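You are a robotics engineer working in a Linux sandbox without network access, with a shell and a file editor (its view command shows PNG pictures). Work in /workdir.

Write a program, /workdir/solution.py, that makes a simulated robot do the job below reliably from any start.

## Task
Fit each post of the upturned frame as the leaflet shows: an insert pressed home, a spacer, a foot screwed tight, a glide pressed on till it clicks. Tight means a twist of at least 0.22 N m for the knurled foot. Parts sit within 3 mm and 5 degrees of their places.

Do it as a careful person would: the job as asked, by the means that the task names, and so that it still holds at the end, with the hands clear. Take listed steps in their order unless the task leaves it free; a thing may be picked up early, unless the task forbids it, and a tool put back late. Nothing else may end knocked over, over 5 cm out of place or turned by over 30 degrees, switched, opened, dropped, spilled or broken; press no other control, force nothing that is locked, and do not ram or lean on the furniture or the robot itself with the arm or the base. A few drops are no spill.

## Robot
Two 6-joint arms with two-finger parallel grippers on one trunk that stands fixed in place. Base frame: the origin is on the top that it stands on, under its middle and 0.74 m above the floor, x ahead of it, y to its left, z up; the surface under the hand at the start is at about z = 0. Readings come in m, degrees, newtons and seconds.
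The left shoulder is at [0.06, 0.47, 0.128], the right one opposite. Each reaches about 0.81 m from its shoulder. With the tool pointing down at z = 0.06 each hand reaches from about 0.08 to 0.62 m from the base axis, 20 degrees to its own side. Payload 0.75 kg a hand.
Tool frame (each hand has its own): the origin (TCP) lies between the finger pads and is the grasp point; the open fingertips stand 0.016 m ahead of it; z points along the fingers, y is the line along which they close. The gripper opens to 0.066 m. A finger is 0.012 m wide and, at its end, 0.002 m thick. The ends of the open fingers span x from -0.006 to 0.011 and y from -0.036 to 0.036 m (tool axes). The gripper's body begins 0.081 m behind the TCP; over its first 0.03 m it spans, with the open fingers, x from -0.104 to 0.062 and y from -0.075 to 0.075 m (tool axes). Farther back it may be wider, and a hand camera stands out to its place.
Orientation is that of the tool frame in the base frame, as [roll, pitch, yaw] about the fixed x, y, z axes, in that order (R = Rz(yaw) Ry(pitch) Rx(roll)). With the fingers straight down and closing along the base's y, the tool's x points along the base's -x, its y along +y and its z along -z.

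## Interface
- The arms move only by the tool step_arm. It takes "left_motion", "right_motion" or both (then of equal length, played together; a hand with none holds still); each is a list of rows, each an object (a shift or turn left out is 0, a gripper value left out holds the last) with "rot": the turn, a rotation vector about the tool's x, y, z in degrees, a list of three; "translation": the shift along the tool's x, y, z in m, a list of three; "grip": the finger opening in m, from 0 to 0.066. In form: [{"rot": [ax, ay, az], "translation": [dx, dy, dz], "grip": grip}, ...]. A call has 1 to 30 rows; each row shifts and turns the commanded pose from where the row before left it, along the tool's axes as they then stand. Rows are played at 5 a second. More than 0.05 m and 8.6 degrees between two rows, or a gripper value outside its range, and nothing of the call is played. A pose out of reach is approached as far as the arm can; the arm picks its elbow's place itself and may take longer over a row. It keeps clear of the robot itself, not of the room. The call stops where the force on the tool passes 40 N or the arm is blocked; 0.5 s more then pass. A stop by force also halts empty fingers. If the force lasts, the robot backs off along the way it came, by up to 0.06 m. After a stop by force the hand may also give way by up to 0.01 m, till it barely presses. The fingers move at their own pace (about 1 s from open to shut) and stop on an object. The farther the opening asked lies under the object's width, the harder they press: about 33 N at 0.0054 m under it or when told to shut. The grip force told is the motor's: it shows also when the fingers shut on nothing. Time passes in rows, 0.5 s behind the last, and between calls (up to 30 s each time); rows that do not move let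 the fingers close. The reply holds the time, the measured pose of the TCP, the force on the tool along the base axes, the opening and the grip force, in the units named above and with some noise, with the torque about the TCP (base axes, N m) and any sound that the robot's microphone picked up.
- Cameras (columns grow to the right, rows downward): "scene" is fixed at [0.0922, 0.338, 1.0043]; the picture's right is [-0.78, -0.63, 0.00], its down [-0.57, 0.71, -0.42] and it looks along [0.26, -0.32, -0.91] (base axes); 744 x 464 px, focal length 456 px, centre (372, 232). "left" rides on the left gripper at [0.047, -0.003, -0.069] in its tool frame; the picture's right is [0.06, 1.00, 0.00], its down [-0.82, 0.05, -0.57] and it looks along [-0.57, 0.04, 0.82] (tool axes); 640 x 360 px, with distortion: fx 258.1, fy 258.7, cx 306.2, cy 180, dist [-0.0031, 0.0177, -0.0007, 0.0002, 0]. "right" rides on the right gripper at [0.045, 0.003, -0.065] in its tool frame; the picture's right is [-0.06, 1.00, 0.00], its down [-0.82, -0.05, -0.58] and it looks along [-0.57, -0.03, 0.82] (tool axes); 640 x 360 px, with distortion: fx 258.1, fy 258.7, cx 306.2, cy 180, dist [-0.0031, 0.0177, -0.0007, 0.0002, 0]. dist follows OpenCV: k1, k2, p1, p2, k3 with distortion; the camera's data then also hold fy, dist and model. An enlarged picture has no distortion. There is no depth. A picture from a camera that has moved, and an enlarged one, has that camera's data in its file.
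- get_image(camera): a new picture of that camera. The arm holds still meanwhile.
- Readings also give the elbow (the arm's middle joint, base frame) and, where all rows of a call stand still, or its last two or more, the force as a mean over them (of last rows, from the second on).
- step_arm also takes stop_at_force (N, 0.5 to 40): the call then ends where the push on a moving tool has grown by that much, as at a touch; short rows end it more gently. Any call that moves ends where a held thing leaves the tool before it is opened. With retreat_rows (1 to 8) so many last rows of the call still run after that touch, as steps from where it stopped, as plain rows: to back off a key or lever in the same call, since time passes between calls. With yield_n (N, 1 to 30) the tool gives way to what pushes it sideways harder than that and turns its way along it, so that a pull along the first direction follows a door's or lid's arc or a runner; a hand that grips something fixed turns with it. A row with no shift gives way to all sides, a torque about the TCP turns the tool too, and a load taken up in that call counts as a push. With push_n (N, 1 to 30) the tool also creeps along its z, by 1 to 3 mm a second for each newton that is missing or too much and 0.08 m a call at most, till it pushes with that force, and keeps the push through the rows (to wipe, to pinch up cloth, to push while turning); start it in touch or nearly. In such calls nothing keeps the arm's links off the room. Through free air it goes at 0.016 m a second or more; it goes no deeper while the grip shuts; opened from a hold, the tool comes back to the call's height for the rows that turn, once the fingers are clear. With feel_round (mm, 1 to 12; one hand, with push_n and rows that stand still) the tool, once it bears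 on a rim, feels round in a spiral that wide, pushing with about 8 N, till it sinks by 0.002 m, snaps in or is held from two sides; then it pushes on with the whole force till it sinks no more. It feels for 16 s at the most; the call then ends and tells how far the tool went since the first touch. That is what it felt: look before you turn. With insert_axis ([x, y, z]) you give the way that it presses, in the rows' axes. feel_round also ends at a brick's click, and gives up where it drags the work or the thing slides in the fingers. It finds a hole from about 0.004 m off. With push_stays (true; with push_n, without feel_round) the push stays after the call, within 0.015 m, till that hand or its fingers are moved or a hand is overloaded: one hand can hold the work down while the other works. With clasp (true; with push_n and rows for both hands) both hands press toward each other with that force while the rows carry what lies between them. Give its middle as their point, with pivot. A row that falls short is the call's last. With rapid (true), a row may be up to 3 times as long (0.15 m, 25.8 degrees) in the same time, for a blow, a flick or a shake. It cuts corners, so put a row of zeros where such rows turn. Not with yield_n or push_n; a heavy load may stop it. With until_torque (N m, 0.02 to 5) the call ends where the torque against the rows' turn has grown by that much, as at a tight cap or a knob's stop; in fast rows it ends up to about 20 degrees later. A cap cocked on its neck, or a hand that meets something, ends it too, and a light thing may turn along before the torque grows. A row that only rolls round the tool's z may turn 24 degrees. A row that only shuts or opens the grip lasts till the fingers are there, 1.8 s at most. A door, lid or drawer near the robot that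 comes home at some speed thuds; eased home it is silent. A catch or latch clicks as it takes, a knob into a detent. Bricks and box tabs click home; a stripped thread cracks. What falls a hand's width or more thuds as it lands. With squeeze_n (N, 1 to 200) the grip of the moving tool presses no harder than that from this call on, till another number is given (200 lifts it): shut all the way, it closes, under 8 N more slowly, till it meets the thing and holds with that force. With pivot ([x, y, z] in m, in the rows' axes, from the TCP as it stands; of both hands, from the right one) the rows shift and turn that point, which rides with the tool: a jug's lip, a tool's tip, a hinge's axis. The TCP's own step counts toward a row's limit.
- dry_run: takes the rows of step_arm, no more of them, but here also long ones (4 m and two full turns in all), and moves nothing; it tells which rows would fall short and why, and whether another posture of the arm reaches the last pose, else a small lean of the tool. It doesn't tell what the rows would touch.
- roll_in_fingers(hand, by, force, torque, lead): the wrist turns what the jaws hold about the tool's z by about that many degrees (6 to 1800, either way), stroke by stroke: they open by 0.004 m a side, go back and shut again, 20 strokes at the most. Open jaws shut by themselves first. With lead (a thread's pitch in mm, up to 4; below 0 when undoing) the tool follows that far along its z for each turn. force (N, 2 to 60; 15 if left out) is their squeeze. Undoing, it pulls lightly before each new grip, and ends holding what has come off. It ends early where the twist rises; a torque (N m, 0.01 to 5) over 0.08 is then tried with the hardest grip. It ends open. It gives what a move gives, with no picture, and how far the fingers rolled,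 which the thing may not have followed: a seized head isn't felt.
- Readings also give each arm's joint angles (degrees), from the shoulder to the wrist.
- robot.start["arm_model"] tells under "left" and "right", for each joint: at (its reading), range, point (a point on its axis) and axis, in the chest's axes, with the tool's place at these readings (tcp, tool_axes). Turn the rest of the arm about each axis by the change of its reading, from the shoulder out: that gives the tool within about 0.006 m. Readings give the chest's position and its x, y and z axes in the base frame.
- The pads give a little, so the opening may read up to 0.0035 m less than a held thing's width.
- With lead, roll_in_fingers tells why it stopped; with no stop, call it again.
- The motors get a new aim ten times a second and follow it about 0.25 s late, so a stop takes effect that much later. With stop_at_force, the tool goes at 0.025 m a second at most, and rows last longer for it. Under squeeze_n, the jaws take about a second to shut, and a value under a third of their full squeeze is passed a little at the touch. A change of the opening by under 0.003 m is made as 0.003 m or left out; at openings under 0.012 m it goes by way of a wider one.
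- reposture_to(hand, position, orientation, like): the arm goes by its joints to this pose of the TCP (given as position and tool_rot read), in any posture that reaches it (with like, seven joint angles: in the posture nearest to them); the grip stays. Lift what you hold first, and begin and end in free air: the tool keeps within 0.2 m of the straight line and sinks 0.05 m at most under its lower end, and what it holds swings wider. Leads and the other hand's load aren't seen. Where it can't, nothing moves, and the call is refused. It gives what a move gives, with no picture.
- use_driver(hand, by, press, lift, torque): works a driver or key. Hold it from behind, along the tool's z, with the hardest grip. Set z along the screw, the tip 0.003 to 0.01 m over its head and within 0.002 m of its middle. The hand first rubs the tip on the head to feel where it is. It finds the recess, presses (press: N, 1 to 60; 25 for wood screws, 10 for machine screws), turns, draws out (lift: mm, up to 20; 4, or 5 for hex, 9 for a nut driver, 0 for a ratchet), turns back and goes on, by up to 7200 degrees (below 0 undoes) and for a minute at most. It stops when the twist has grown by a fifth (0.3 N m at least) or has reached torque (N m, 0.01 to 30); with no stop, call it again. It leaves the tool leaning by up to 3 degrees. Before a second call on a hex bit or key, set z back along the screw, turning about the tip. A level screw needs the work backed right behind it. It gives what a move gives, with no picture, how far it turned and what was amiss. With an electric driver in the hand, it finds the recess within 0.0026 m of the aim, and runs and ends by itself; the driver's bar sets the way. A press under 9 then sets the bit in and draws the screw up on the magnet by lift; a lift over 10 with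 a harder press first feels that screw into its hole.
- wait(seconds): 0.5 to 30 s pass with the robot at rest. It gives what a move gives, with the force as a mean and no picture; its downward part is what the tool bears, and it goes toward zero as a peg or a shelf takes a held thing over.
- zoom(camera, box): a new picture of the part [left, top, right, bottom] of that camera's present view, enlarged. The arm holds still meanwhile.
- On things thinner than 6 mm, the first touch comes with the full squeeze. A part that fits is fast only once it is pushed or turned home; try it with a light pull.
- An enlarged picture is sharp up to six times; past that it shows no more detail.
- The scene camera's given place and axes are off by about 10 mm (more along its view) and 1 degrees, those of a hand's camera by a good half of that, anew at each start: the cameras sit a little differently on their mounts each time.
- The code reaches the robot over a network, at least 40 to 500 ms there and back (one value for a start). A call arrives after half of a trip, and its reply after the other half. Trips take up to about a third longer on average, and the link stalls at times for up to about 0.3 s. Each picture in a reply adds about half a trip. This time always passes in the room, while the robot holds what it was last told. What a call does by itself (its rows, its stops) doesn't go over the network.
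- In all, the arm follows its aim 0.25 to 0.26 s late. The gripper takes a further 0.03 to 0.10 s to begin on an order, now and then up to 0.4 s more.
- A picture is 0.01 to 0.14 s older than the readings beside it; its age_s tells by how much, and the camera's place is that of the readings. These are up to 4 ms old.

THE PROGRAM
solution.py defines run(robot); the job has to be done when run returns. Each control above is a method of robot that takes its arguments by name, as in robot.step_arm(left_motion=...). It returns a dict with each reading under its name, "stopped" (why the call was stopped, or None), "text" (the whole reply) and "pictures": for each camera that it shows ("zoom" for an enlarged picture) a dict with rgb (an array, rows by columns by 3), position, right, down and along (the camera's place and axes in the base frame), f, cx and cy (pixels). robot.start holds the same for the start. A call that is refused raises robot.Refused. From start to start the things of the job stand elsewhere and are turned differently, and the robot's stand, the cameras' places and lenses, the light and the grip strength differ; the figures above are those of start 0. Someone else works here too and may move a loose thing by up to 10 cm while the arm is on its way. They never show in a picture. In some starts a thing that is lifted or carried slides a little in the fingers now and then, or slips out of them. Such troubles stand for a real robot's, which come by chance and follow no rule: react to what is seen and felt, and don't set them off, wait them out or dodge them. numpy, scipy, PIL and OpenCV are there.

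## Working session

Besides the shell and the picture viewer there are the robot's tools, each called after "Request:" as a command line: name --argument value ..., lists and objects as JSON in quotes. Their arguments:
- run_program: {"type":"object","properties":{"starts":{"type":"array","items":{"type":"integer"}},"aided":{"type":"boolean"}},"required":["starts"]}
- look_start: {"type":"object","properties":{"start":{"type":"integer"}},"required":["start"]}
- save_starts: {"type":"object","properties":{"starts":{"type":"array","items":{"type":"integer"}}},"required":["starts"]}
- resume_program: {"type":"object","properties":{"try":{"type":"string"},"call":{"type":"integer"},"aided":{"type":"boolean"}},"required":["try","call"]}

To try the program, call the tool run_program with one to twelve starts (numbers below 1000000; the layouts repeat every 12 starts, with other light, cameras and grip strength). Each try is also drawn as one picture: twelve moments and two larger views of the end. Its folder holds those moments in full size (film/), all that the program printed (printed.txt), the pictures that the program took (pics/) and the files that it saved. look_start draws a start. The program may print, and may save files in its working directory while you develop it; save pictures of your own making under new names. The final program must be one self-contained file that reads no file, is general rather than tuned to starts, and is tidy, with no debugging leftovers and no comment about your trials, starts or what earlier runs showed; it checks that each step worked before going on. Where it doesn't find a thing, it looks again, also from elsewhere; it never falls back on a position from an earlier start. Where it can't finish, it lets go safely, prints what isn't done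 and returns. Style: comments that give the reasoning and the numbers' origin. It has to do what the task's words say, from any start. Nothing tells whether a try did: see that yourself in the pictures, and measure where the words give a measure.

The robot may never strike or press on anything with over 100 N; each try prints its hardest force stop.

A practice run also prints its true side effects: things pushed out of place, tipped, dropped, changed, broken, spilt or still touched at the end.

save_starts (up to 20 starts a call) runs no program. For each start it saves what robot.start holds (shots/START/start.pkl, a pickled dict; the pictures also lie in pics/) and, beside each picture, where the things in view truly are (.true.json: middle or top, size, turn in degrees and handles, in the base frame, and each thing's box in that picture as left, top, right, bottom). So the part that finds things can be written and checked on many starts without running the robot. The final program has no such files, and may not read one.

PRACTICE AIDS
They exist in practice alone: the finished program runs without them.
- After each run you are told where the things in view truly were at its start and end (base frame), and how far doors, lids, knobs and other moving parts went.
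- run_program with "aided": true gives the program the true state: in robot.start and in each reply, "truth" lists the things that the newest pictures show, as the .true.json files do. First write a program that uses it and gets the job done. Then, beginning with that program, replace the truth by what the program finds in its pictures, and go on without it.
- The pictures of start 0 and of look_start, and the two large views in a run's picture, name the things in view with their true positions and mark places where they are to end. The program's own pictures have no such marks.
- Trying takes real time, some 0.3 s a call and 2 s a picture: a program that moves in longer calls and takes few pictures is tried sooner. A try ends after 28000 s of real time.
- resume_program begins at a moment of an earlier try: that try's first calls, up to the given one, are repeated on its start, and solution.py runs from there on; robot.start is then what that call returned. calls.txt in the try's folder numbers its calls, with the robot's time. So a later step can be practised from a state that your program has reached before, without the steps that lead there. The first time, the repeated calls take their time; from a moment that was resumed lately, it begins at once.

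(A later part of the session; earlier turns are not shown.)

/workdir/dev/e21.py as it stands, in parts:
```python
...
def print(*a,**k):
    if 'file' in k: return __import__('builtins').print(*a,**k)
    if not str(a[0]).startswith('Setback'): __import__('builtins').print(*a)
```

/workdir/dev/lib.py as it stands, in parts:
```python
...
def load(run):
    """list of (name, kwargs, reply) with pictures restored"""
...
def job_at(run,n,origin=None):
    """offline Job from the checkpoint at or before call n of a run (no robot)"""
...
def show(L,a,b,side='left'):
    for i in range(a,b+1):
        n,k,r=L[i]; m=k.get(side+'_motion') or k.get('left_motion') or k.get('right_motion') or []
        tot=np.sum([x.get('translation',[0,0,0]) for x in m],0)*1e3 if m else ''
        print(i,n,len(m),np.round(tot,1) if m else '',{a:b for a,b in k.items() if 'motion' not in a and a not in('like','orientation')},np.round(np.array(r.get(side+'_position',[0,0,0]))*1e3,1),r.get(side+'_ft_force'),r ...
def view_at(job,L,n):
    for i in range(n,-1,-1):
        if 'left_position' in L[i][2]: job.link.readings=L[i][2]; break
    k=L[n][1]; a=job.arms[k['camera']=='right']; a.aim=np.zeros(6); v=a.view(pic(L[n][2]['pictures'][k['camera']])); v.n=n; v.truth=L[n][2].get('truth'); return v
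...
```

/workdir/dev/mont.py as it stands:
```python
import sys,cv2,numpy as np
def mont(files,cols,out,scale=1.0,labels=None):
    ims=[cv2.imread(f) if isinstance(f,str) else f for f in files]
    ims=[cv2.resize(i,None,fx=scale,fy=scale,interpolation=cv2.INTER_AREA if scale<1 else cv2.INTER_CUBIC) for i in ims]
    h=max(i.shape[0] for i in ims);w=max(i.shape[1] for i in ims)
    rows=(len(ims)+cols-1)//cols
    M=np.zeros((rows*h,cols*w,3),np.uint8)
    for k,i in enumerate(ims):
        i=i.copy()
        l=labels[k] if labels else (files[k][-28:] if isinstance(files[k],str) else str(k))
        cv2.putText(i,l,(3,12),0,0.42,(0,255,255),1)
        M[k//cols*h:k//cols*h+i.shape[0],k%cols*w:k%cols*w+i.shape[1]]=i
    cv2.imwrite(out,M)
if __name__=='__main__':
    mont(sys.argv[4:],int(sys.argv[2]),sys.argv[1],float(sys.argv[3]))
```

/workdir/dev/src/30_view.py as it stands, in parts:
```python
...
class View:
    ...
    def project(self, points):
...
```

```bash
cd /workdir/dev; cat src/20_shapes.py | sed -n 1,200p
```

```text
# ---------------------------------------------------------------------------
# Shapes
# ---------------------------------------------------------------------------

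class Prism:
    """A rounded rectangle (a disc, if all rounding) drawn out along its own z; sizes in mm."""

    def __init__(self, half_x, half_y, radius, bottom, top, at=np.eye(4), rims=True):
        self.core = np.array([half_x - radius, half_y - radius]) * MM
        self.radius, self.ends = radius * MM, (bottom * MM, top * MM)
        self.at, self.rims = at, rims
        # For ray casting it is the inside of 24 side planes and two end planes.
        around = np.arange(24) * np.pi / 12
        sides = np.c_[np.cos(around), np.sin(around), np.zeros(24)]
        reach = np.abs(sides[:, :2]) @ self.core + self.radius * np.cos(np.pi / 24)
        self.normals = np.vstack([sides, UP, -UP]) @ at[:3, :3].T
        self.offsets = np.r_[reach, self.ends[1], -self.ends[0]] + self.normals @ at[:3, 3]

    def moved(self, by):
        other = copy.copy(self)
        other.at, other.normals = by @ self.at, self.normals @ by[:3, :3].T
        other.offsets = self.offsets + other.normals @ by[:3, 3]
        return other

    def entry(self, eye, rays):
        """How many ray lengths from the eye each ray enters; infinite where it misses."""
        slope = rays @ self.normals.T
        cross = (self.offsets - self.normals @ eye) / np.where(slope == 0, 1e-12, slope)
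        first = np.where(slope < 0, cross, -np.inf).max(axis=1)
        last = np.where(slope >= 0, cross, np.inf).min(axis=1)
        return np.where((first < last) & (last > 0), first, np.inf)

    def gap(self, points):
        """The distance of points from the surface, negative inside."""
        local = place(inverse(self.at), points)
        side = np.abs(local[..., :2]) - self.core
        side = (np.linalg.norm(np.maximum(side, 0), axis=-1)
                + np.minimum(side.max(axis=-1), 0) - self.radius)
        end = np.maximum(self.ends[0] - local[..., 2], local[..., 2] - self.ends[1])
        return (np.hypot(np.maximum(side, 0), np.maximum(end, 0))
                + np.minimum(np.maximum(side, end), 0))

    def section(self, step):
        """Points round the cross-section and their outward normals."""
        points, normals = [], []
        on_arc = max(2, int(np.ceil(self.radius * np.pi / 2 / step)))
        for quarter, signs in enumerate([(1, 1), (-1, 1), (-1, -1), (1, -1)]):
            angles = (quarter + (np.arange(on_arc) + 0.5) / on_arc) * np.pi / 2
            normals.append(np.c_[np.cos(angles), np.sin(angles)])
            points.append(self.core * signs + self.radius * normals[-1])
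            normal, along = turn_z((quarter + 1) * np.pi / 2)[:2, :2].T
            length = 2 * self.core[quarter % 2]
            count = int(round(length / step))
            normals.append(np.tile(normal, (count, 1)))
            points.append(self.core * signs + self.radius * normal
                          + np.outer((np.arange(count) + 0.5) / max(count, 1) * length, along))
        return np.vstack(points), np.vstack(normals)

    def ring(self, height, step):
        """The cross-section at a height: points, tangents and outward directions."""
        points, normals = self.section(step)
        outward = np.c_[normals, np.zeros(len(points))]
        return np.c_[points, np.full(len(points), height)], np.cross(UP, outward), outward

    def outline(self, eye, step):
        """Where the surface turns away from the eye: points, tangents, outward directions."""
        eye = place(inverse(self.at), eye)
        pieces = []
        for height, sign in zip(self.ends, (-1, 1)) if self.rims else ():
            points, tangents, outward = self.ring(height, step)
            side_seen = ((eye - points) * outward).sum(axis=1) > 0
            keep = side_seen != ((eye[2] - height) * sign > 0)
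            pieces.append((points[keep], tangents[keep], outward[keep] + sign * UP))
        around = (np.arange(360) + 0.5) * DEG
        normals = np.c_[np.cos(around), np.sin(around)]
        points = np.sign(normals) * self.core + self.radius * normals
        seen = ((eye[:2] - points) * normals).sum(axis=1) > 0
        heights = np.arange(self.ends[0] + step / 2, self.ends[1], step)
        ones = np.ones((len(heights), 1))
        for i in np.flatnonzero(seen != np.roll(seen, -1)):
            i = i if seen[i] else (i + 1) % 360
            pieces.append((np.c_[ones * points[i], heights], ones * UP,
                           ones * np.r_[normals[i], 0]))
        pieces.append((np.zeros((0, 3)),) * 3)
        points, tangents, outward = (np.vstack(part) for part in zip(*pieces))
        return place(self.at, points), tangents @ self.at[:3, :3].T, outward @ self.at[:3, :3].T


def disc(radius, bottom, top):
    return Prism(radius, radius, radius, bottom, top)


def square(half, radius, bottom, top, at=np.eye(4)):
    return Prism(half, half, radius, bottom, top, at)


class Shape:
    """Solid prisms of some paint, and the edges by which a picture shows where they are.

    Marks are further rings that show on it: (prism, height in mm, side it is seen from, how many
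    mm it may lie under the surface). Edges below `lowest` (mm) are left out.
    """

    def __init__(self, solids, paint=None, marks=(), lowest=-np.inf):
        self.solids, self.marks, self.lowest = solids, list(marks), lowest * MM
        self.solid_paints, self.mark_paints = [paint] * len(solids), [paint] * len(marks)

    def joined(self, other, at):
        both = copy.copy(self)
        both.solids = self.solids + [solid.moved(at) for solid in other.solids]
        both.marks = self.marks + [(prism.moved(at), *rest) for prism, *rest in other.marks]
        both.solid_paints = self.solid_paints + other.solid_paints
        both.mark_paints = self.mark_paints + other.mark_paints
        return both

    def entries(self, eye, rays):
        return np.array([solid.entry(eye, rays) for solid in self.solids])

    def entry(self, eye, rays):
        return self.entries(eye, rays).min(axis=0)

    def gap(self, points):
        return np.min([solid.gap(points) for solid in self.solids], axis=0)

    def edges(self, eye, step, pixel):
        """Edge points, tangents, normals of their planes of sight, and which rim black things."""
        pieces = [solid.outline(eye, step) for solid in self.solids]
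        for prism, height, side, _ in self.marks:
            points, tangents, outward = prism.ring(height * MM, step)
            points = place(prism.at, points)
            # At a grazing angle a ring cannot be told from its neighbours.
            facing = unit(eye - points)[:, 2] * side > 0.35
            pieces.append((points[facing], tangents[facing], outward[facing]))
        counts = [len(piece[0]) for piece in pieces]
        paints = np.repeat(self.solid_paints + self.mark_paints, counts)
        sunk = np.repeat([np.nan] * len(self.solids) + [mark[3] * MM for mark in self.marks], counts)
        points, tangents, outward = (np.vstack(part) for part in zip(*pieces))
        rays = points - eye
        ranges = np.linalg.norm(rays, axis=1)
        normals = unit(np.cross(rays, tangents))
        normals *= np.sign((normals * outward).sum(axis=1))[:, None]
        # An outline shows only where something of another paint lies beside it.
        aside = normals * ranges[:, None] * pixel
        beside = np.minimum(self.entries(eye, rays + aside), self.entries(eye, rays + 4 * aside))
        free = ~(np.isfinite(beside) & (np.array(self.solid_paints)[:, None] == paints)).any(axis=0)
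        covered = (1 - self.entry(eye, rays + aside / 4)) * ranges
        keep = np.where(np.isnan(sunk), free & (covered < 2 * MM), ~free & (covered < 0.5 * MM + 2 * sunk))
        keep &= points[:, 2] > self.lowest
        return points[keep], tangents[keep], normals[keep], (np.isnan(sunk) & (paints == "black"))[keep]


POST_TOP = 120 * MM
POST_PLACES = [shift(x * MM, y * MM) for x, y in [(125, 75), (-125, 75), (-125, -75), (125, -75)]]


def frame_shape():
    solids = [square(19, 4, 0, 120, at) for at in POST_PLACES]
    for half_width, half_height, height in [(12.5, 15, 15.3), (9.8, 10.8, 80)]:
        for side in (1, -1):
            for half_length, aside, azimuth in [(104, 75, 0), (54, 125, np.pi / 2)]:
                at = turn_z(azimuth) @ shift(0, side * aside * MM, height * MM) @ turn_y(np.pi / 2)
                solids.append(Prism(half_height, half_width, 6, -half_length, half_length, at,
                                    rims=False))
    # Near the table the glossy paint fades into the frame's own shadow.
    return Shape(solids, "black", lowest=14)


FRAME = frame_shape()

# The leaflet is an A3 board that leans back; its origin is the middle of its foot.
LEAFLET_LEAN = turn_y(27 * DEG)
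LEAFLET = Shape([Prism(1, 210, 0.5, 0, 297, LEAFLET_LEAN)], "white")
LEAFLET_STAND = Shape([Prism(45, 205, 1, -60, 200, LEAFLET_LEAN @ shift(46 * MM)),
                       Prism(50, 205, 1, 0, 90, shift(140 * MM))])

# The parts as they stand when fitted, each with its origin at its lower end; measured in close-ups.
INSERT = Shape([square(19, 4, 20, 29), square(15.5, 2, 0, 20)], "black",
               marks=[(disc(9, 0, 0), 26, 1, 3)])
BUSH = disc(7, 0, 0).ring(26 * MM, 2 * MM)[0]
SPACER = Shape([disc(13, 0.8, 11.2), disc(12.2, 0, 12)], "brass",
               marks=[(disc(6.3, 0, 0), 12, 1, 0), (disc(6.3, 0, 0), 0, -1, 0)])
FOOT = Shape([disc(5, 0, 22), disc(20.5, 22, 34.2), disc(14.3, 34, 40)], "steel",
             marks=[(disc(13.7, 0, 0), 40, 1, 0), (disc(20.2, 0, 0), 34.2, 1, 0), (disc(20.2, 0, 0), 22, -1, 0)])


def glide_shape(across=38.4):
    """The glide is a soft cup: between the pads it is squashed to a smaller width along its y."""
    half = across / 2
    return Shape([Prism(19.2, half, half, 0, 10.5), Prism(18.2, half - 1, half - 1, 10.5, 12)], "red",
                 marks=[(Prism(15.3, half - 3.9, half - 3.9, 0, 0), 0, -1, 0)])


GLIDE = glide_shape()
```

```bash
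cd /workdir/dev; cat src/30_view.py
```

```text
# ---------------------------------------------------------------------------
# Pictures
# ---------------------------------------------------------------------------

def camera_pose(picture):
    axes = np.array([picture["right"], picture["down"], picture["along"]]).T
    return pose(Rotation.from_matrix(axes).as_matrix(), picture["position"])


def sample(image, pixels):
    """The image's values at pixel positions of any array shape."""
    flat = np.clip(pixels, -1e4, 1e4).astype(np.float32).reshape(-1, 2)
    # cv2.remap wants a map of moderate width and height.
    padded = np.resize(flat, (len(flat) // 256 + 1, 256, 2))
    values = cv2.remap(image, padded, None, cv2.INTER_LINEAR, borderMode=cv2.BORDER_REPLICATE)
    values = values.reshape(-1, *image.shape[2:])[:len(flat)]
    return values.reshape(pixels.shape[:-1] + image.shape[2:])


DARK_LEVEL = 25     # grey levels; keeps the grain in black areas from counting as edges
FAINT_EDGE = 0.07   # the smallest relative step over two pixels that stands out from the grain


class View:
    """A picture with its camera, and the maps that things are looked for in."""

    def __init__(self, picture):
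        self.rgb = np.asarray(picture["rgb"])
        self.pose = camera_pose(picture)
        self.focal = np.array([picture["f"], picture.get("fy", picture["f"])], float)
        # The given centre counts from the picture's corner, arrays from the first pixel's middle.
        self.centre = np.array([picture["cx"], picture["cy"]]) - 0.5
        self.distortion = np.array(picture.get("dist", np.zeros(5)), float)
        self.size = np.array(self.rgb.shape[1::-1])
        self.hidden = np.zeros(self.rgb.shape[:2], np.uint8)

    @property
    @functools.lru_cache(maxsize=6)
    def channels(self):
        """Brightness, redness and yellowness.

        Steps in them are later divided by the brightness around, so that shade and exposure
        matter little; colour counts more, since a shadow's edge has none.
        """
        red, green, blue = np.moveaxis(cv2.GaussianBlur(self.rgb.astype(np.float32), (0, 0), 0.7), 2, 0)
        return np.dstack([(red + green + blue) / 3, red - green, (red + green) / 2 - blue])

    @property
    def eye(self):
        return self.pose[:3, 3]

    def project(self, points):
        points = place(inverse(self.pose), points)
        flat = points[..., :2] / np.maximum(points[..., 2:], 1e-3)
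        x, y = flat[..., 0], flat[..., 1]
        k1, k2, p1, p2, k3 = self.distortion
        r2 = np.minimum(x * x + y * y, 4.0)
        radial = 1 + r2 * (k1 + r2 * (k2 + r2 * k3))
        bent = np.stack([x * radial + 2 * p1 * x * y + p2 * (r2 + 2 * x * x),
                         y * radial + 2 * p2 * x * y + p1 * (r2 + 2 * y * y)], axis=-1)
        return bent * self.focal + self.centre

    def rays(self, pixels):
        flat = ((np.asarray(pixels, float) - self.centre) / self.focal).reshape(-1, 1, 2)
        flat = cv2.undistortPoints(flat, np.eye(3), self.distortion)[:, 0]
        return np.c_[flat, np.ones(len(flat))] @ self.pose[:3, :3].T

    def on_level(self, pixels, height):
        """Where the pixels' rays meet a level plane."""
        rays = self.rays(pixels)
        return self.eye + rays * (height - self.eye[2]) / np.minimum(rays[:, 2:], -1e-3)

    def shows(self, points, blockers=()):
        """Which points lie in the picture, behind neither the fingers nor a blocker."""
        pixels = self.project(points)
        seen = np.all((pixels > 2) & (pixels < self.size - 3), axis=-1)
        seen &= sample(self.hidden, pixels) == 0
        for thing in blockers:
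            back = inverse(thing.pose)
            eye = place(back, self.eye)
            seen[seen] = thing.shape.entry(eye, place(back, points[seen]) - eye) > 1
        return seen

    def silhouette(self, things):
        """A mask of the fingers and of where things lie in the picture."""
        mask = self.hidden.copy()
        for thing in things:
            for solid in thing.shape.solids:
                corners = place(thing.pose @ solid.at, np.vstack([solid.ring(end, 4 * MM)[0] for end in solid.ends]))
                pixels = self.project(corners[place(inverse(self.pose), corners)[:, 2] > 20 * MM])
                if len(pixels):
                    cv2.fillConvexPoly(mask, cv2.convexHull(pixels.round().astype(np.int32)), 255)
        return cv2.dilate(mask, np.ones((5, 5)))

    @functools.lru_cache(maxsize=3)
    def edge_field(self):
        """Per pixel the direction across the edge there, as a doubled angle of length up to 1."""
        level = cv2.GaussianBlur(self.channels[..., 0], (0, 0), 1.5)[..., None] + DARK_LEVEL
        dx = cv2.Sobel(self.channels, cv2.CV_32F, 1, 0, scale=0.25) / level
        dy = cv2.Sobel(self.channels, cv2.CV_32F, 0, 1, scale=0.25) / level
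        field = np.dstack([(dx * dx - dy * dy).sum(axis=2), (2 * dx * dy).sum(axis=2)])
        field /= (dx * dx + dy * dy).sum(axis=2)[..., None] + (2 * FAINT_EDGE) ** 2
        field[self.hidden > 0] = 0
        return cv2.GaussianBlur(field, (0, 0), 1.0)


class Thing:
    """A shape at a pose."""

    def __init__(self, shape, at):
        self.shape, self.pose = shape, at

    def gap(self, points):
        return self.shape.gap(place(inverse(self.pose), points))


class Edges:
    """The edges that a thing should show in a view, as short pieces."""

    def __init__(self, view, thing, blockers=(), spacing=3.0):
        eye = place(inverse(thing.pose), view.eye)
        pixel = 1 / view.focal[0]
        step = np.clip(spacing * pixel * thing.shape.gap(eye), 0.8 * MM, 4 * MM)
        points, tangents, normals, black = thing.shape.edges(eye, step, pixel)
        points, turning = place(thing.pose, points), thing.pose[:3, :3].T
        pixels, seen = view.project(points), view.shows(points, blockers)
        along = view.project(points + step * tangents @ turning) - pixels
        # Far edges and those seen end-on are thinned out, so that each counts by its length in the picture.
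        weights = np.minimum(np.linalg.norm(along, axis=1) / spacing, 1)
        kept = np.diff(np.floor(np.cumsum(weights)), prepend=0) > 0
        self.view, self.total, kept = view, kept.sum(), kept & seen
        self.points, self.pixels, self.rising = points[kept], pixels[kept], black[kept]
        self.normals = normals[kept] @ turning
        across, tiny = unit(along[kept])[:, ::-1] * [1, -1], 0.1 * MM
        gain = ((view.project(self.points + tiny * self.normals) - self.pixels) * across).sum(axis=1)
        self.across, self.gain = across * np.sign(gain)[:, None], np.abs(gain) / tiny

    def slopes(self, about):
        """Pixels that each piece moves outward per shift and turn in the axes of a pose."""
        local, normals = place(inverse(about), self.points), self.normals @ about[:3, :3]
        return np.c_[normals, np.cross(local, normals)] * self.gain[:, None]

    def offsets(self, window):
        """How far outward the picture's edge lies from each piece, and how strong it is."""
        steps = np.arange(-window - 1.5, window + 1.6, 0.5)
        profile = sample(self.view.channels,
                         self.pixels[:, None] + steps[:, None] * self.across[:, None])
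        change = profile[:, 4:] - profile[:, :-4]
        strength = np.linalg.norm(change, axis=2)
        # A black thing is darker than whatever lies behind it.
        strength[self.rising] = np.maximum(change[self.rising, :, 0], 0)
        steps = steps[2:-2]
        level = (profile[:, 4:, 0] + profile[:, :-4, 0]) / 2 + DARK_LEVEL
        before, here, after = strength[:, :-2], strength[:, 1:-1], strength[:, 2:]
        peaks = np.where((here >= before) & (here > after), here / level[:, 1:-1], 0)
        rows = np.arange(len(peaks))
        best = np.argmax(np.sqrt(peaks) * np.exp(-0.5 * (steps[1:-1] / window) ** 2), axis=1)
        before, here, after = before[rows, best], here[rows, best], after[rows, best]
        vertex = 0.25 * (before - after) / np.minimum(before - 2 * here + after, -1e-6)
        return steps[best + 1] + np.clip(vertex, -0.25, 0.25), peaks[rows, best]

    def agreement(self, moves):
        """For each move (a pose applied in the base frame): how well the picture bears it out."""
        moved = np.einsum("hij,nj->hni", moves[:, :3, :3], self.points) + moves[:, None, :3, 3]
        x, y = self.across.T
        field = sample(self.view.edge_field(), self.view.project(moved))
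        return (field * np.c_[x * x - y * y, 2 * x * y]).sum(axis=(1, 2))


class Fit:
    """A thing's pose refined on the edges in some views.

    `spread` tells how far it may lie from where it was thought to be, as standard deviations of
    shift and turn in the axes of the pose `about`. `quality` is the share of its visible edges
    that the pictures show within a pixel, `seen` the share of its edges that is in view.
    """

    def __init__(self, views, thing, spread, about=None, blockers=(), windows=(4, 2.5, 1.5, 1.5),
                 start=None):
        about = thing.pose if about is None else about
        rest = inverse(about) @ thing.pose
        prior = np.diag(1 / np.maximum(spread, 1e-6) ** 2)
        self.shape, self.pose = thing.shape, thing.pose if start is None else start
        for window in windows:
            edges = [Edges(view, self, blockers) for view in views]
            moved = self.pose @ inverse(rest)
            slopes = np.vstack([each.slopes(moved) for each in edges])
            offsets, strengths = np.hstack([each.offsets(window) for each in edges])
            so_far, step = to_vector(inverse(about) @ moved), np.zeros(6)
            # Neighbouring pieces err alike, so each counts as a measurement good to 1 pixel.
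            for scale in window * np.array([1, 0.6, 0.35, 0.25, 0.25]):
                misses = offsets - slopes @ step
                weights = (strengths > FAINT_EDGE) / (1 + (misses / scale) ** 2)
                self.information = slopes.T @ (slopes * weights[:, None])
                step = np.linalg.solve(self.information + prior,
                                       slopes.T @ (weights * offsets) - prior @ so_far)
            # Going by way of the six numbers keeps rounding errors from skewing the axes.
            self.pose = from_vector(to_vector(moved @ from_vector(step) @ rest))
        self.count = len(offsets)
        self.support = ((strengths > FAINT_EDGE) & (np.abs(offsets - slopes @ step) < 1)).sum()
        self.quality = self.support / max(self.count, 1)
        self.seen = self.count / max(sum(each.total for each in edges), 1)

    def gap(self, points):
        return self.shape.gap(place(inverse(self.pose), points))
```

```bash
mkdir -p /tmp/w; cd /workdir; cat > /tmp/w/f1.py <<'E'
exec(open('/workdir/dev/lib.py').read())
L=load('023_start5'); job=job_at('023_start5',1100)
ims=[]
for n in (703,709,715,1123,1144,1302,1350,1379,1387):
    v=view_at(job,L,n)
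    c=np.array([.279,-.174,.02]) if 1000<n<1360 else np.array([.267,-.127,.02]) if n>1360 else np.array([.122,-.209,.02])
    u=v.project(c).astype(int); 
    pad=cv2.copyMakeBorder(v.rgb,100,100,100,100,cv2.BORDER_CONSTANT)
    im=cv2.resize(pad[u[1]+20:u[1]+180,u[0]+20:u[0]+180,::-1],None,fx=3,fy=3,interpolation=cv2.INTER_CUBIC)
    cv2.putText(im,str(n),(5,20),0,.7,(0,255,0),2); ims.append(im)
cv2.imwrite('/tmp/w/a.png',np.vstack([np.hstack(ims[i:i+3]) for i in (0,3,6)]))
E
python /tmp/w/f1.py
```

```text
Traceback (most recent call last):
  File "/tmp/w/f1.py", line 9, in <module>
    im=cv2.resize(pad[u[1]+20:u[1]+180,u[0]+20:u[0]+180,::-1],None,fx=3,fy=3,interpolation=cv2.INTER_CUBIC)
cv2.error: OpenCV(4.12.0) /io/opencv/modules/imgproc/src/resize.cpp:4208: error: (-215:Assertion failed) !ssize.empty() in function 'resize'
```

View /tmp/w/a.png

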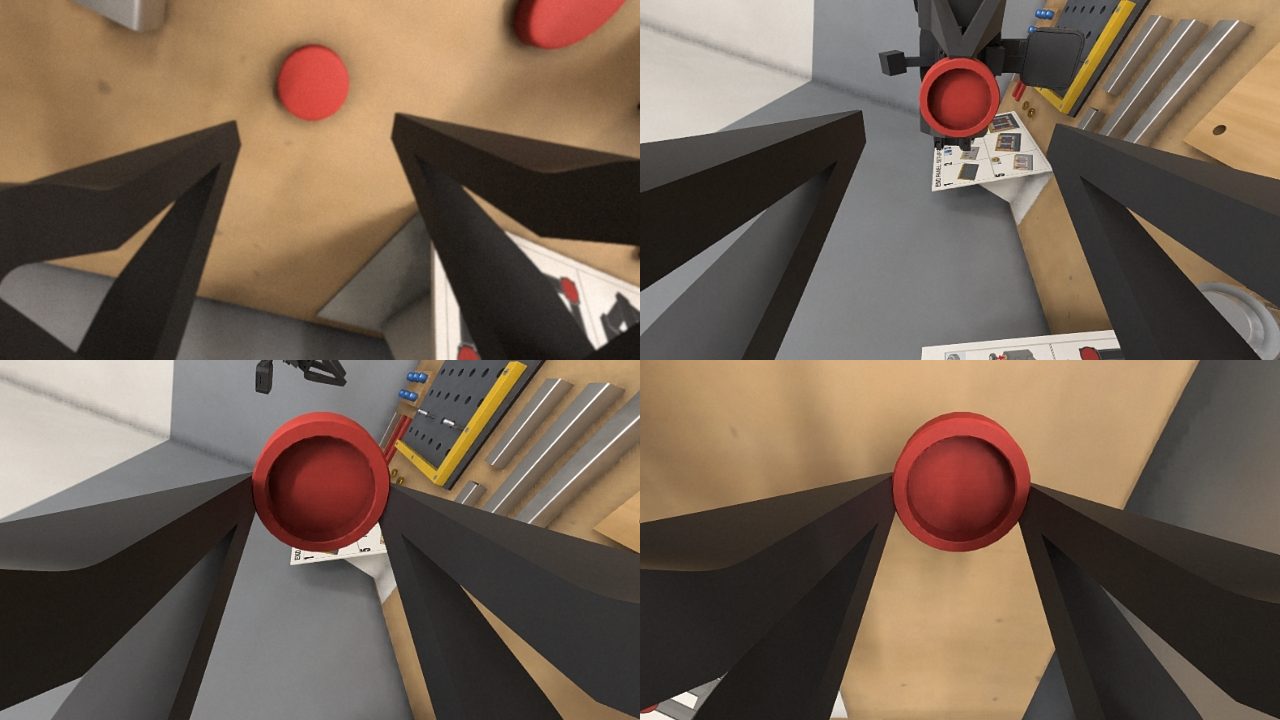

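```bash
cd /workdir; cat > /tmp/w/f1.py <<'E'
exec(open('/workdir/dev/lib.py').read())
L=load('023_start5'); job=job_at('023_start5',1100)
ims=[]
for n in (703,709,715,1123,1144,1302,1350,1379,1387):
    v=view_at(job,L,n)
    c=np.array([.279,-.174,.02]) if 1000<n<1360 else np.array([.267,-.127,.02]) if n>1360 else np.array([.122,-.209,.02])
    u=np.clip(v.project(c).astype(int),[0,0],[640,360]); print(n,u)
    pad=cv2.copyMakeBorder(v.rgb,100,100,100,100,cv2.BORDER_CONSTANT)
    im=cv2.resize(pad[u[1]+20:u[1]+180,u[0]+20:u[0]+180,::-1],None,fx=2.5,fy=2.5,interpolation=cv2.INTER_CUBIC)
    cv2.putText(im,str(n),(5,20),0,.7,(0,255,0),2); ims.append(im)
cv2.imwrite('/tmp/w/a.png',np.vstack([np.hstack(ims[i:i+3]) for i in (0,3,6)]))
E
python /tmp/w/f1.py
```

```text
703 [286  77]
709 [640   0]
715 [300  72]
1123 [294  88]
1144 [295  91]
1302 [299  92]
1350 [346 112]
1379 [300  96]
1387 [296  99]
```

View /tmp/w/a.png

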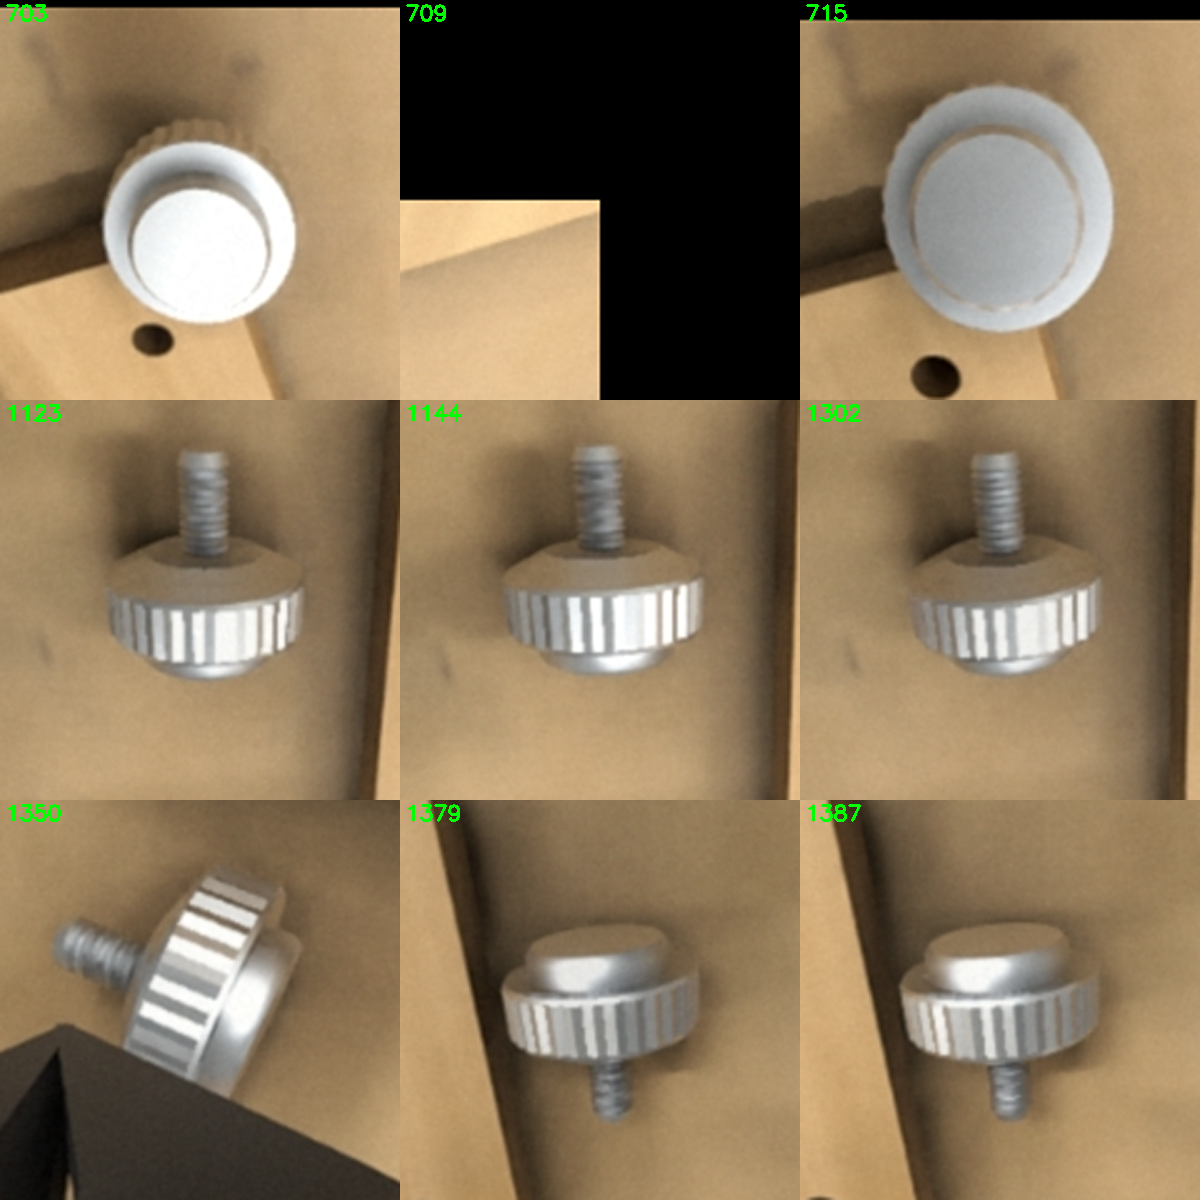

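```bash
cd /workdir; cat > /tmp/w/f2.py <<'E'
exec(open('/workdir/dev/lib.py').read())
for s in range(12):
    T={}
    for f in glob.glob(f'/workdir/shots/{s}/pics/*.true.json'):
        d=json.load(open(f)); d=d if isinstance(d,list) else d.get('things',d)
        for t in d: T[t['name'],tuple(t['centre'])]=t
    print(s,sorted(set(k[0] for k in T)) if s==0 else '',[( [round(c*1e3) for c in k[1]],t.get('tilt')) for k,t in T.items() if 'foot' in k[0]],[(k,t['size'],t['yaw']) for k,t in T.items() if not any(w in k[0] for w in ('foot','insert','spacer','glide','frame'))])
L=load('023_start5'); show(L,903,914,'right')
E
python /tmp/w/f2.py | cut -c1-330
```

```text
0 ['brass spacer', 'knurled foot', 'push-in insert', 'rubber glide', 'upturned stool frame'] [([106, 105, 20], 0), ([621, -189, 20], 0), ([314, -157, 24], 0), ([184, -23, 20], 0)] []
1  [([289, -132, 24], 0), ([133, -141, 20], 0), ([202, -96, 20], 0), ([447, -44, 20], 0)] []
2  [([635, -161, 20], 0), ([170, 0, 20], 0), ([485, -139, 20], 0), ([136, -162, 20], 180)] []
3  [([281, -27, 20], 0), ([437, -45, 20], 0), ([143, -61, 20], 0), ([455, -136, 20], 0)] []
4  [([466, 150, 20], 0), ([218, 26, 20], 0), ([138, 219, 20], 0), ([441, 27, 20], 0)] []
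5  [([139, 172, 20], 0), ([117, -210, 23], 5), ([326, -103, 20], 0), ([217, -183, 24], 0)] []
6  [([139, 156, 20], 0), ([140, 17, 20], 0), ([462, 155, 20], 0), ([338, 16, 20], 0)] []
7  [([171, 51, 20], 0), ([420, -220, 20], 0), ([164, -48, 20], 0), ([113, -158, 20], 0)] []
8  [([145, 162, 20], 0), ([157, -150, 20], 0), ([180, -27, 20], 0), ([442, -220, 20], 0)] []
9  [([74, -200, 20], 0), ([406, -142, 20], 0), ([141, 176, 20], 0), ([191, 74, 20], 0)] []
10  [([477, 128, 20], 0), ([428, -112, 20], 180), ([302, -29, 20], 0), ([189, -119, 20], 0)] []
11  [([334, -249, 20], 0), ([503, -168, 20], 0), ([323, -128, 24], 0), ([483, -61, 20], 0)] []
903 step_arm 4 [ 4.5  5.6 48.7] {} [ 111.4 -265.3   61. ] [-0.3, 2.5, -0.3] 0.064   
904 step_arm 16 [-12.8  -6.1  29.5] {'stop_at_force': 25} [ 114.1 -266.    31.1] [0.2, 1.1, 1.0] 0.064   
905 step_arm 14 [-1.1 -0.8 -0.6] {'stop_at_force': 25} [ 112.9 -263.1   30.6] [-0.8, 0.8, 1.9] 0.064   
906 step_arm 1 [0. 0. 0.] {'squeeze_n': 200} [ 113.  -263.4   30.3] [-0.9, 0.8, 3.8] 0.0405   
907 step_arm 4 [ 11.    2.8 -33.8] {} [ 113.2 -263.6   59.5] [0.8, 0.1, -1.8] 0.0405   
908 step_arm 3 [ -5.9  -6.3 -45.7] {} [ 105.2 -237.7   97.4] [-0.5, -3.1, -0.7] 0.0405   
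909 step_arm 20 [ -97.6 -368.5 -112.3] {} [401.3 -28.2 230. ] [-2.5, -2.3, -1.8] 0.0405   
910 step_arm 1 [0. 0. 0.] {} [401.3 -28.1 230. ] [-2.3, -2.9, -2.3] 0.0405   
911 get_image 0  {'camera': 'right'} [0. 0. 0.] None None   
912 step_arm 4 [ 2.7  5.6 51.1] {} [411.7  -9.8 188. ] [0.0, -0.7, 2.0] 0.0405   
913 step_arm 14 [ 5.9 -4.1  8. ] {'stop_at_force': 25} [410.4  -3.6 187.2] [0.6, 2.3, 9.4] 0.0405   
914 step_arm 6 [-23.2  -3.7 -38.7] {} [409.7  -7.4 216.4] [-2.1, -3.3, -2.6] 0.0405   
```

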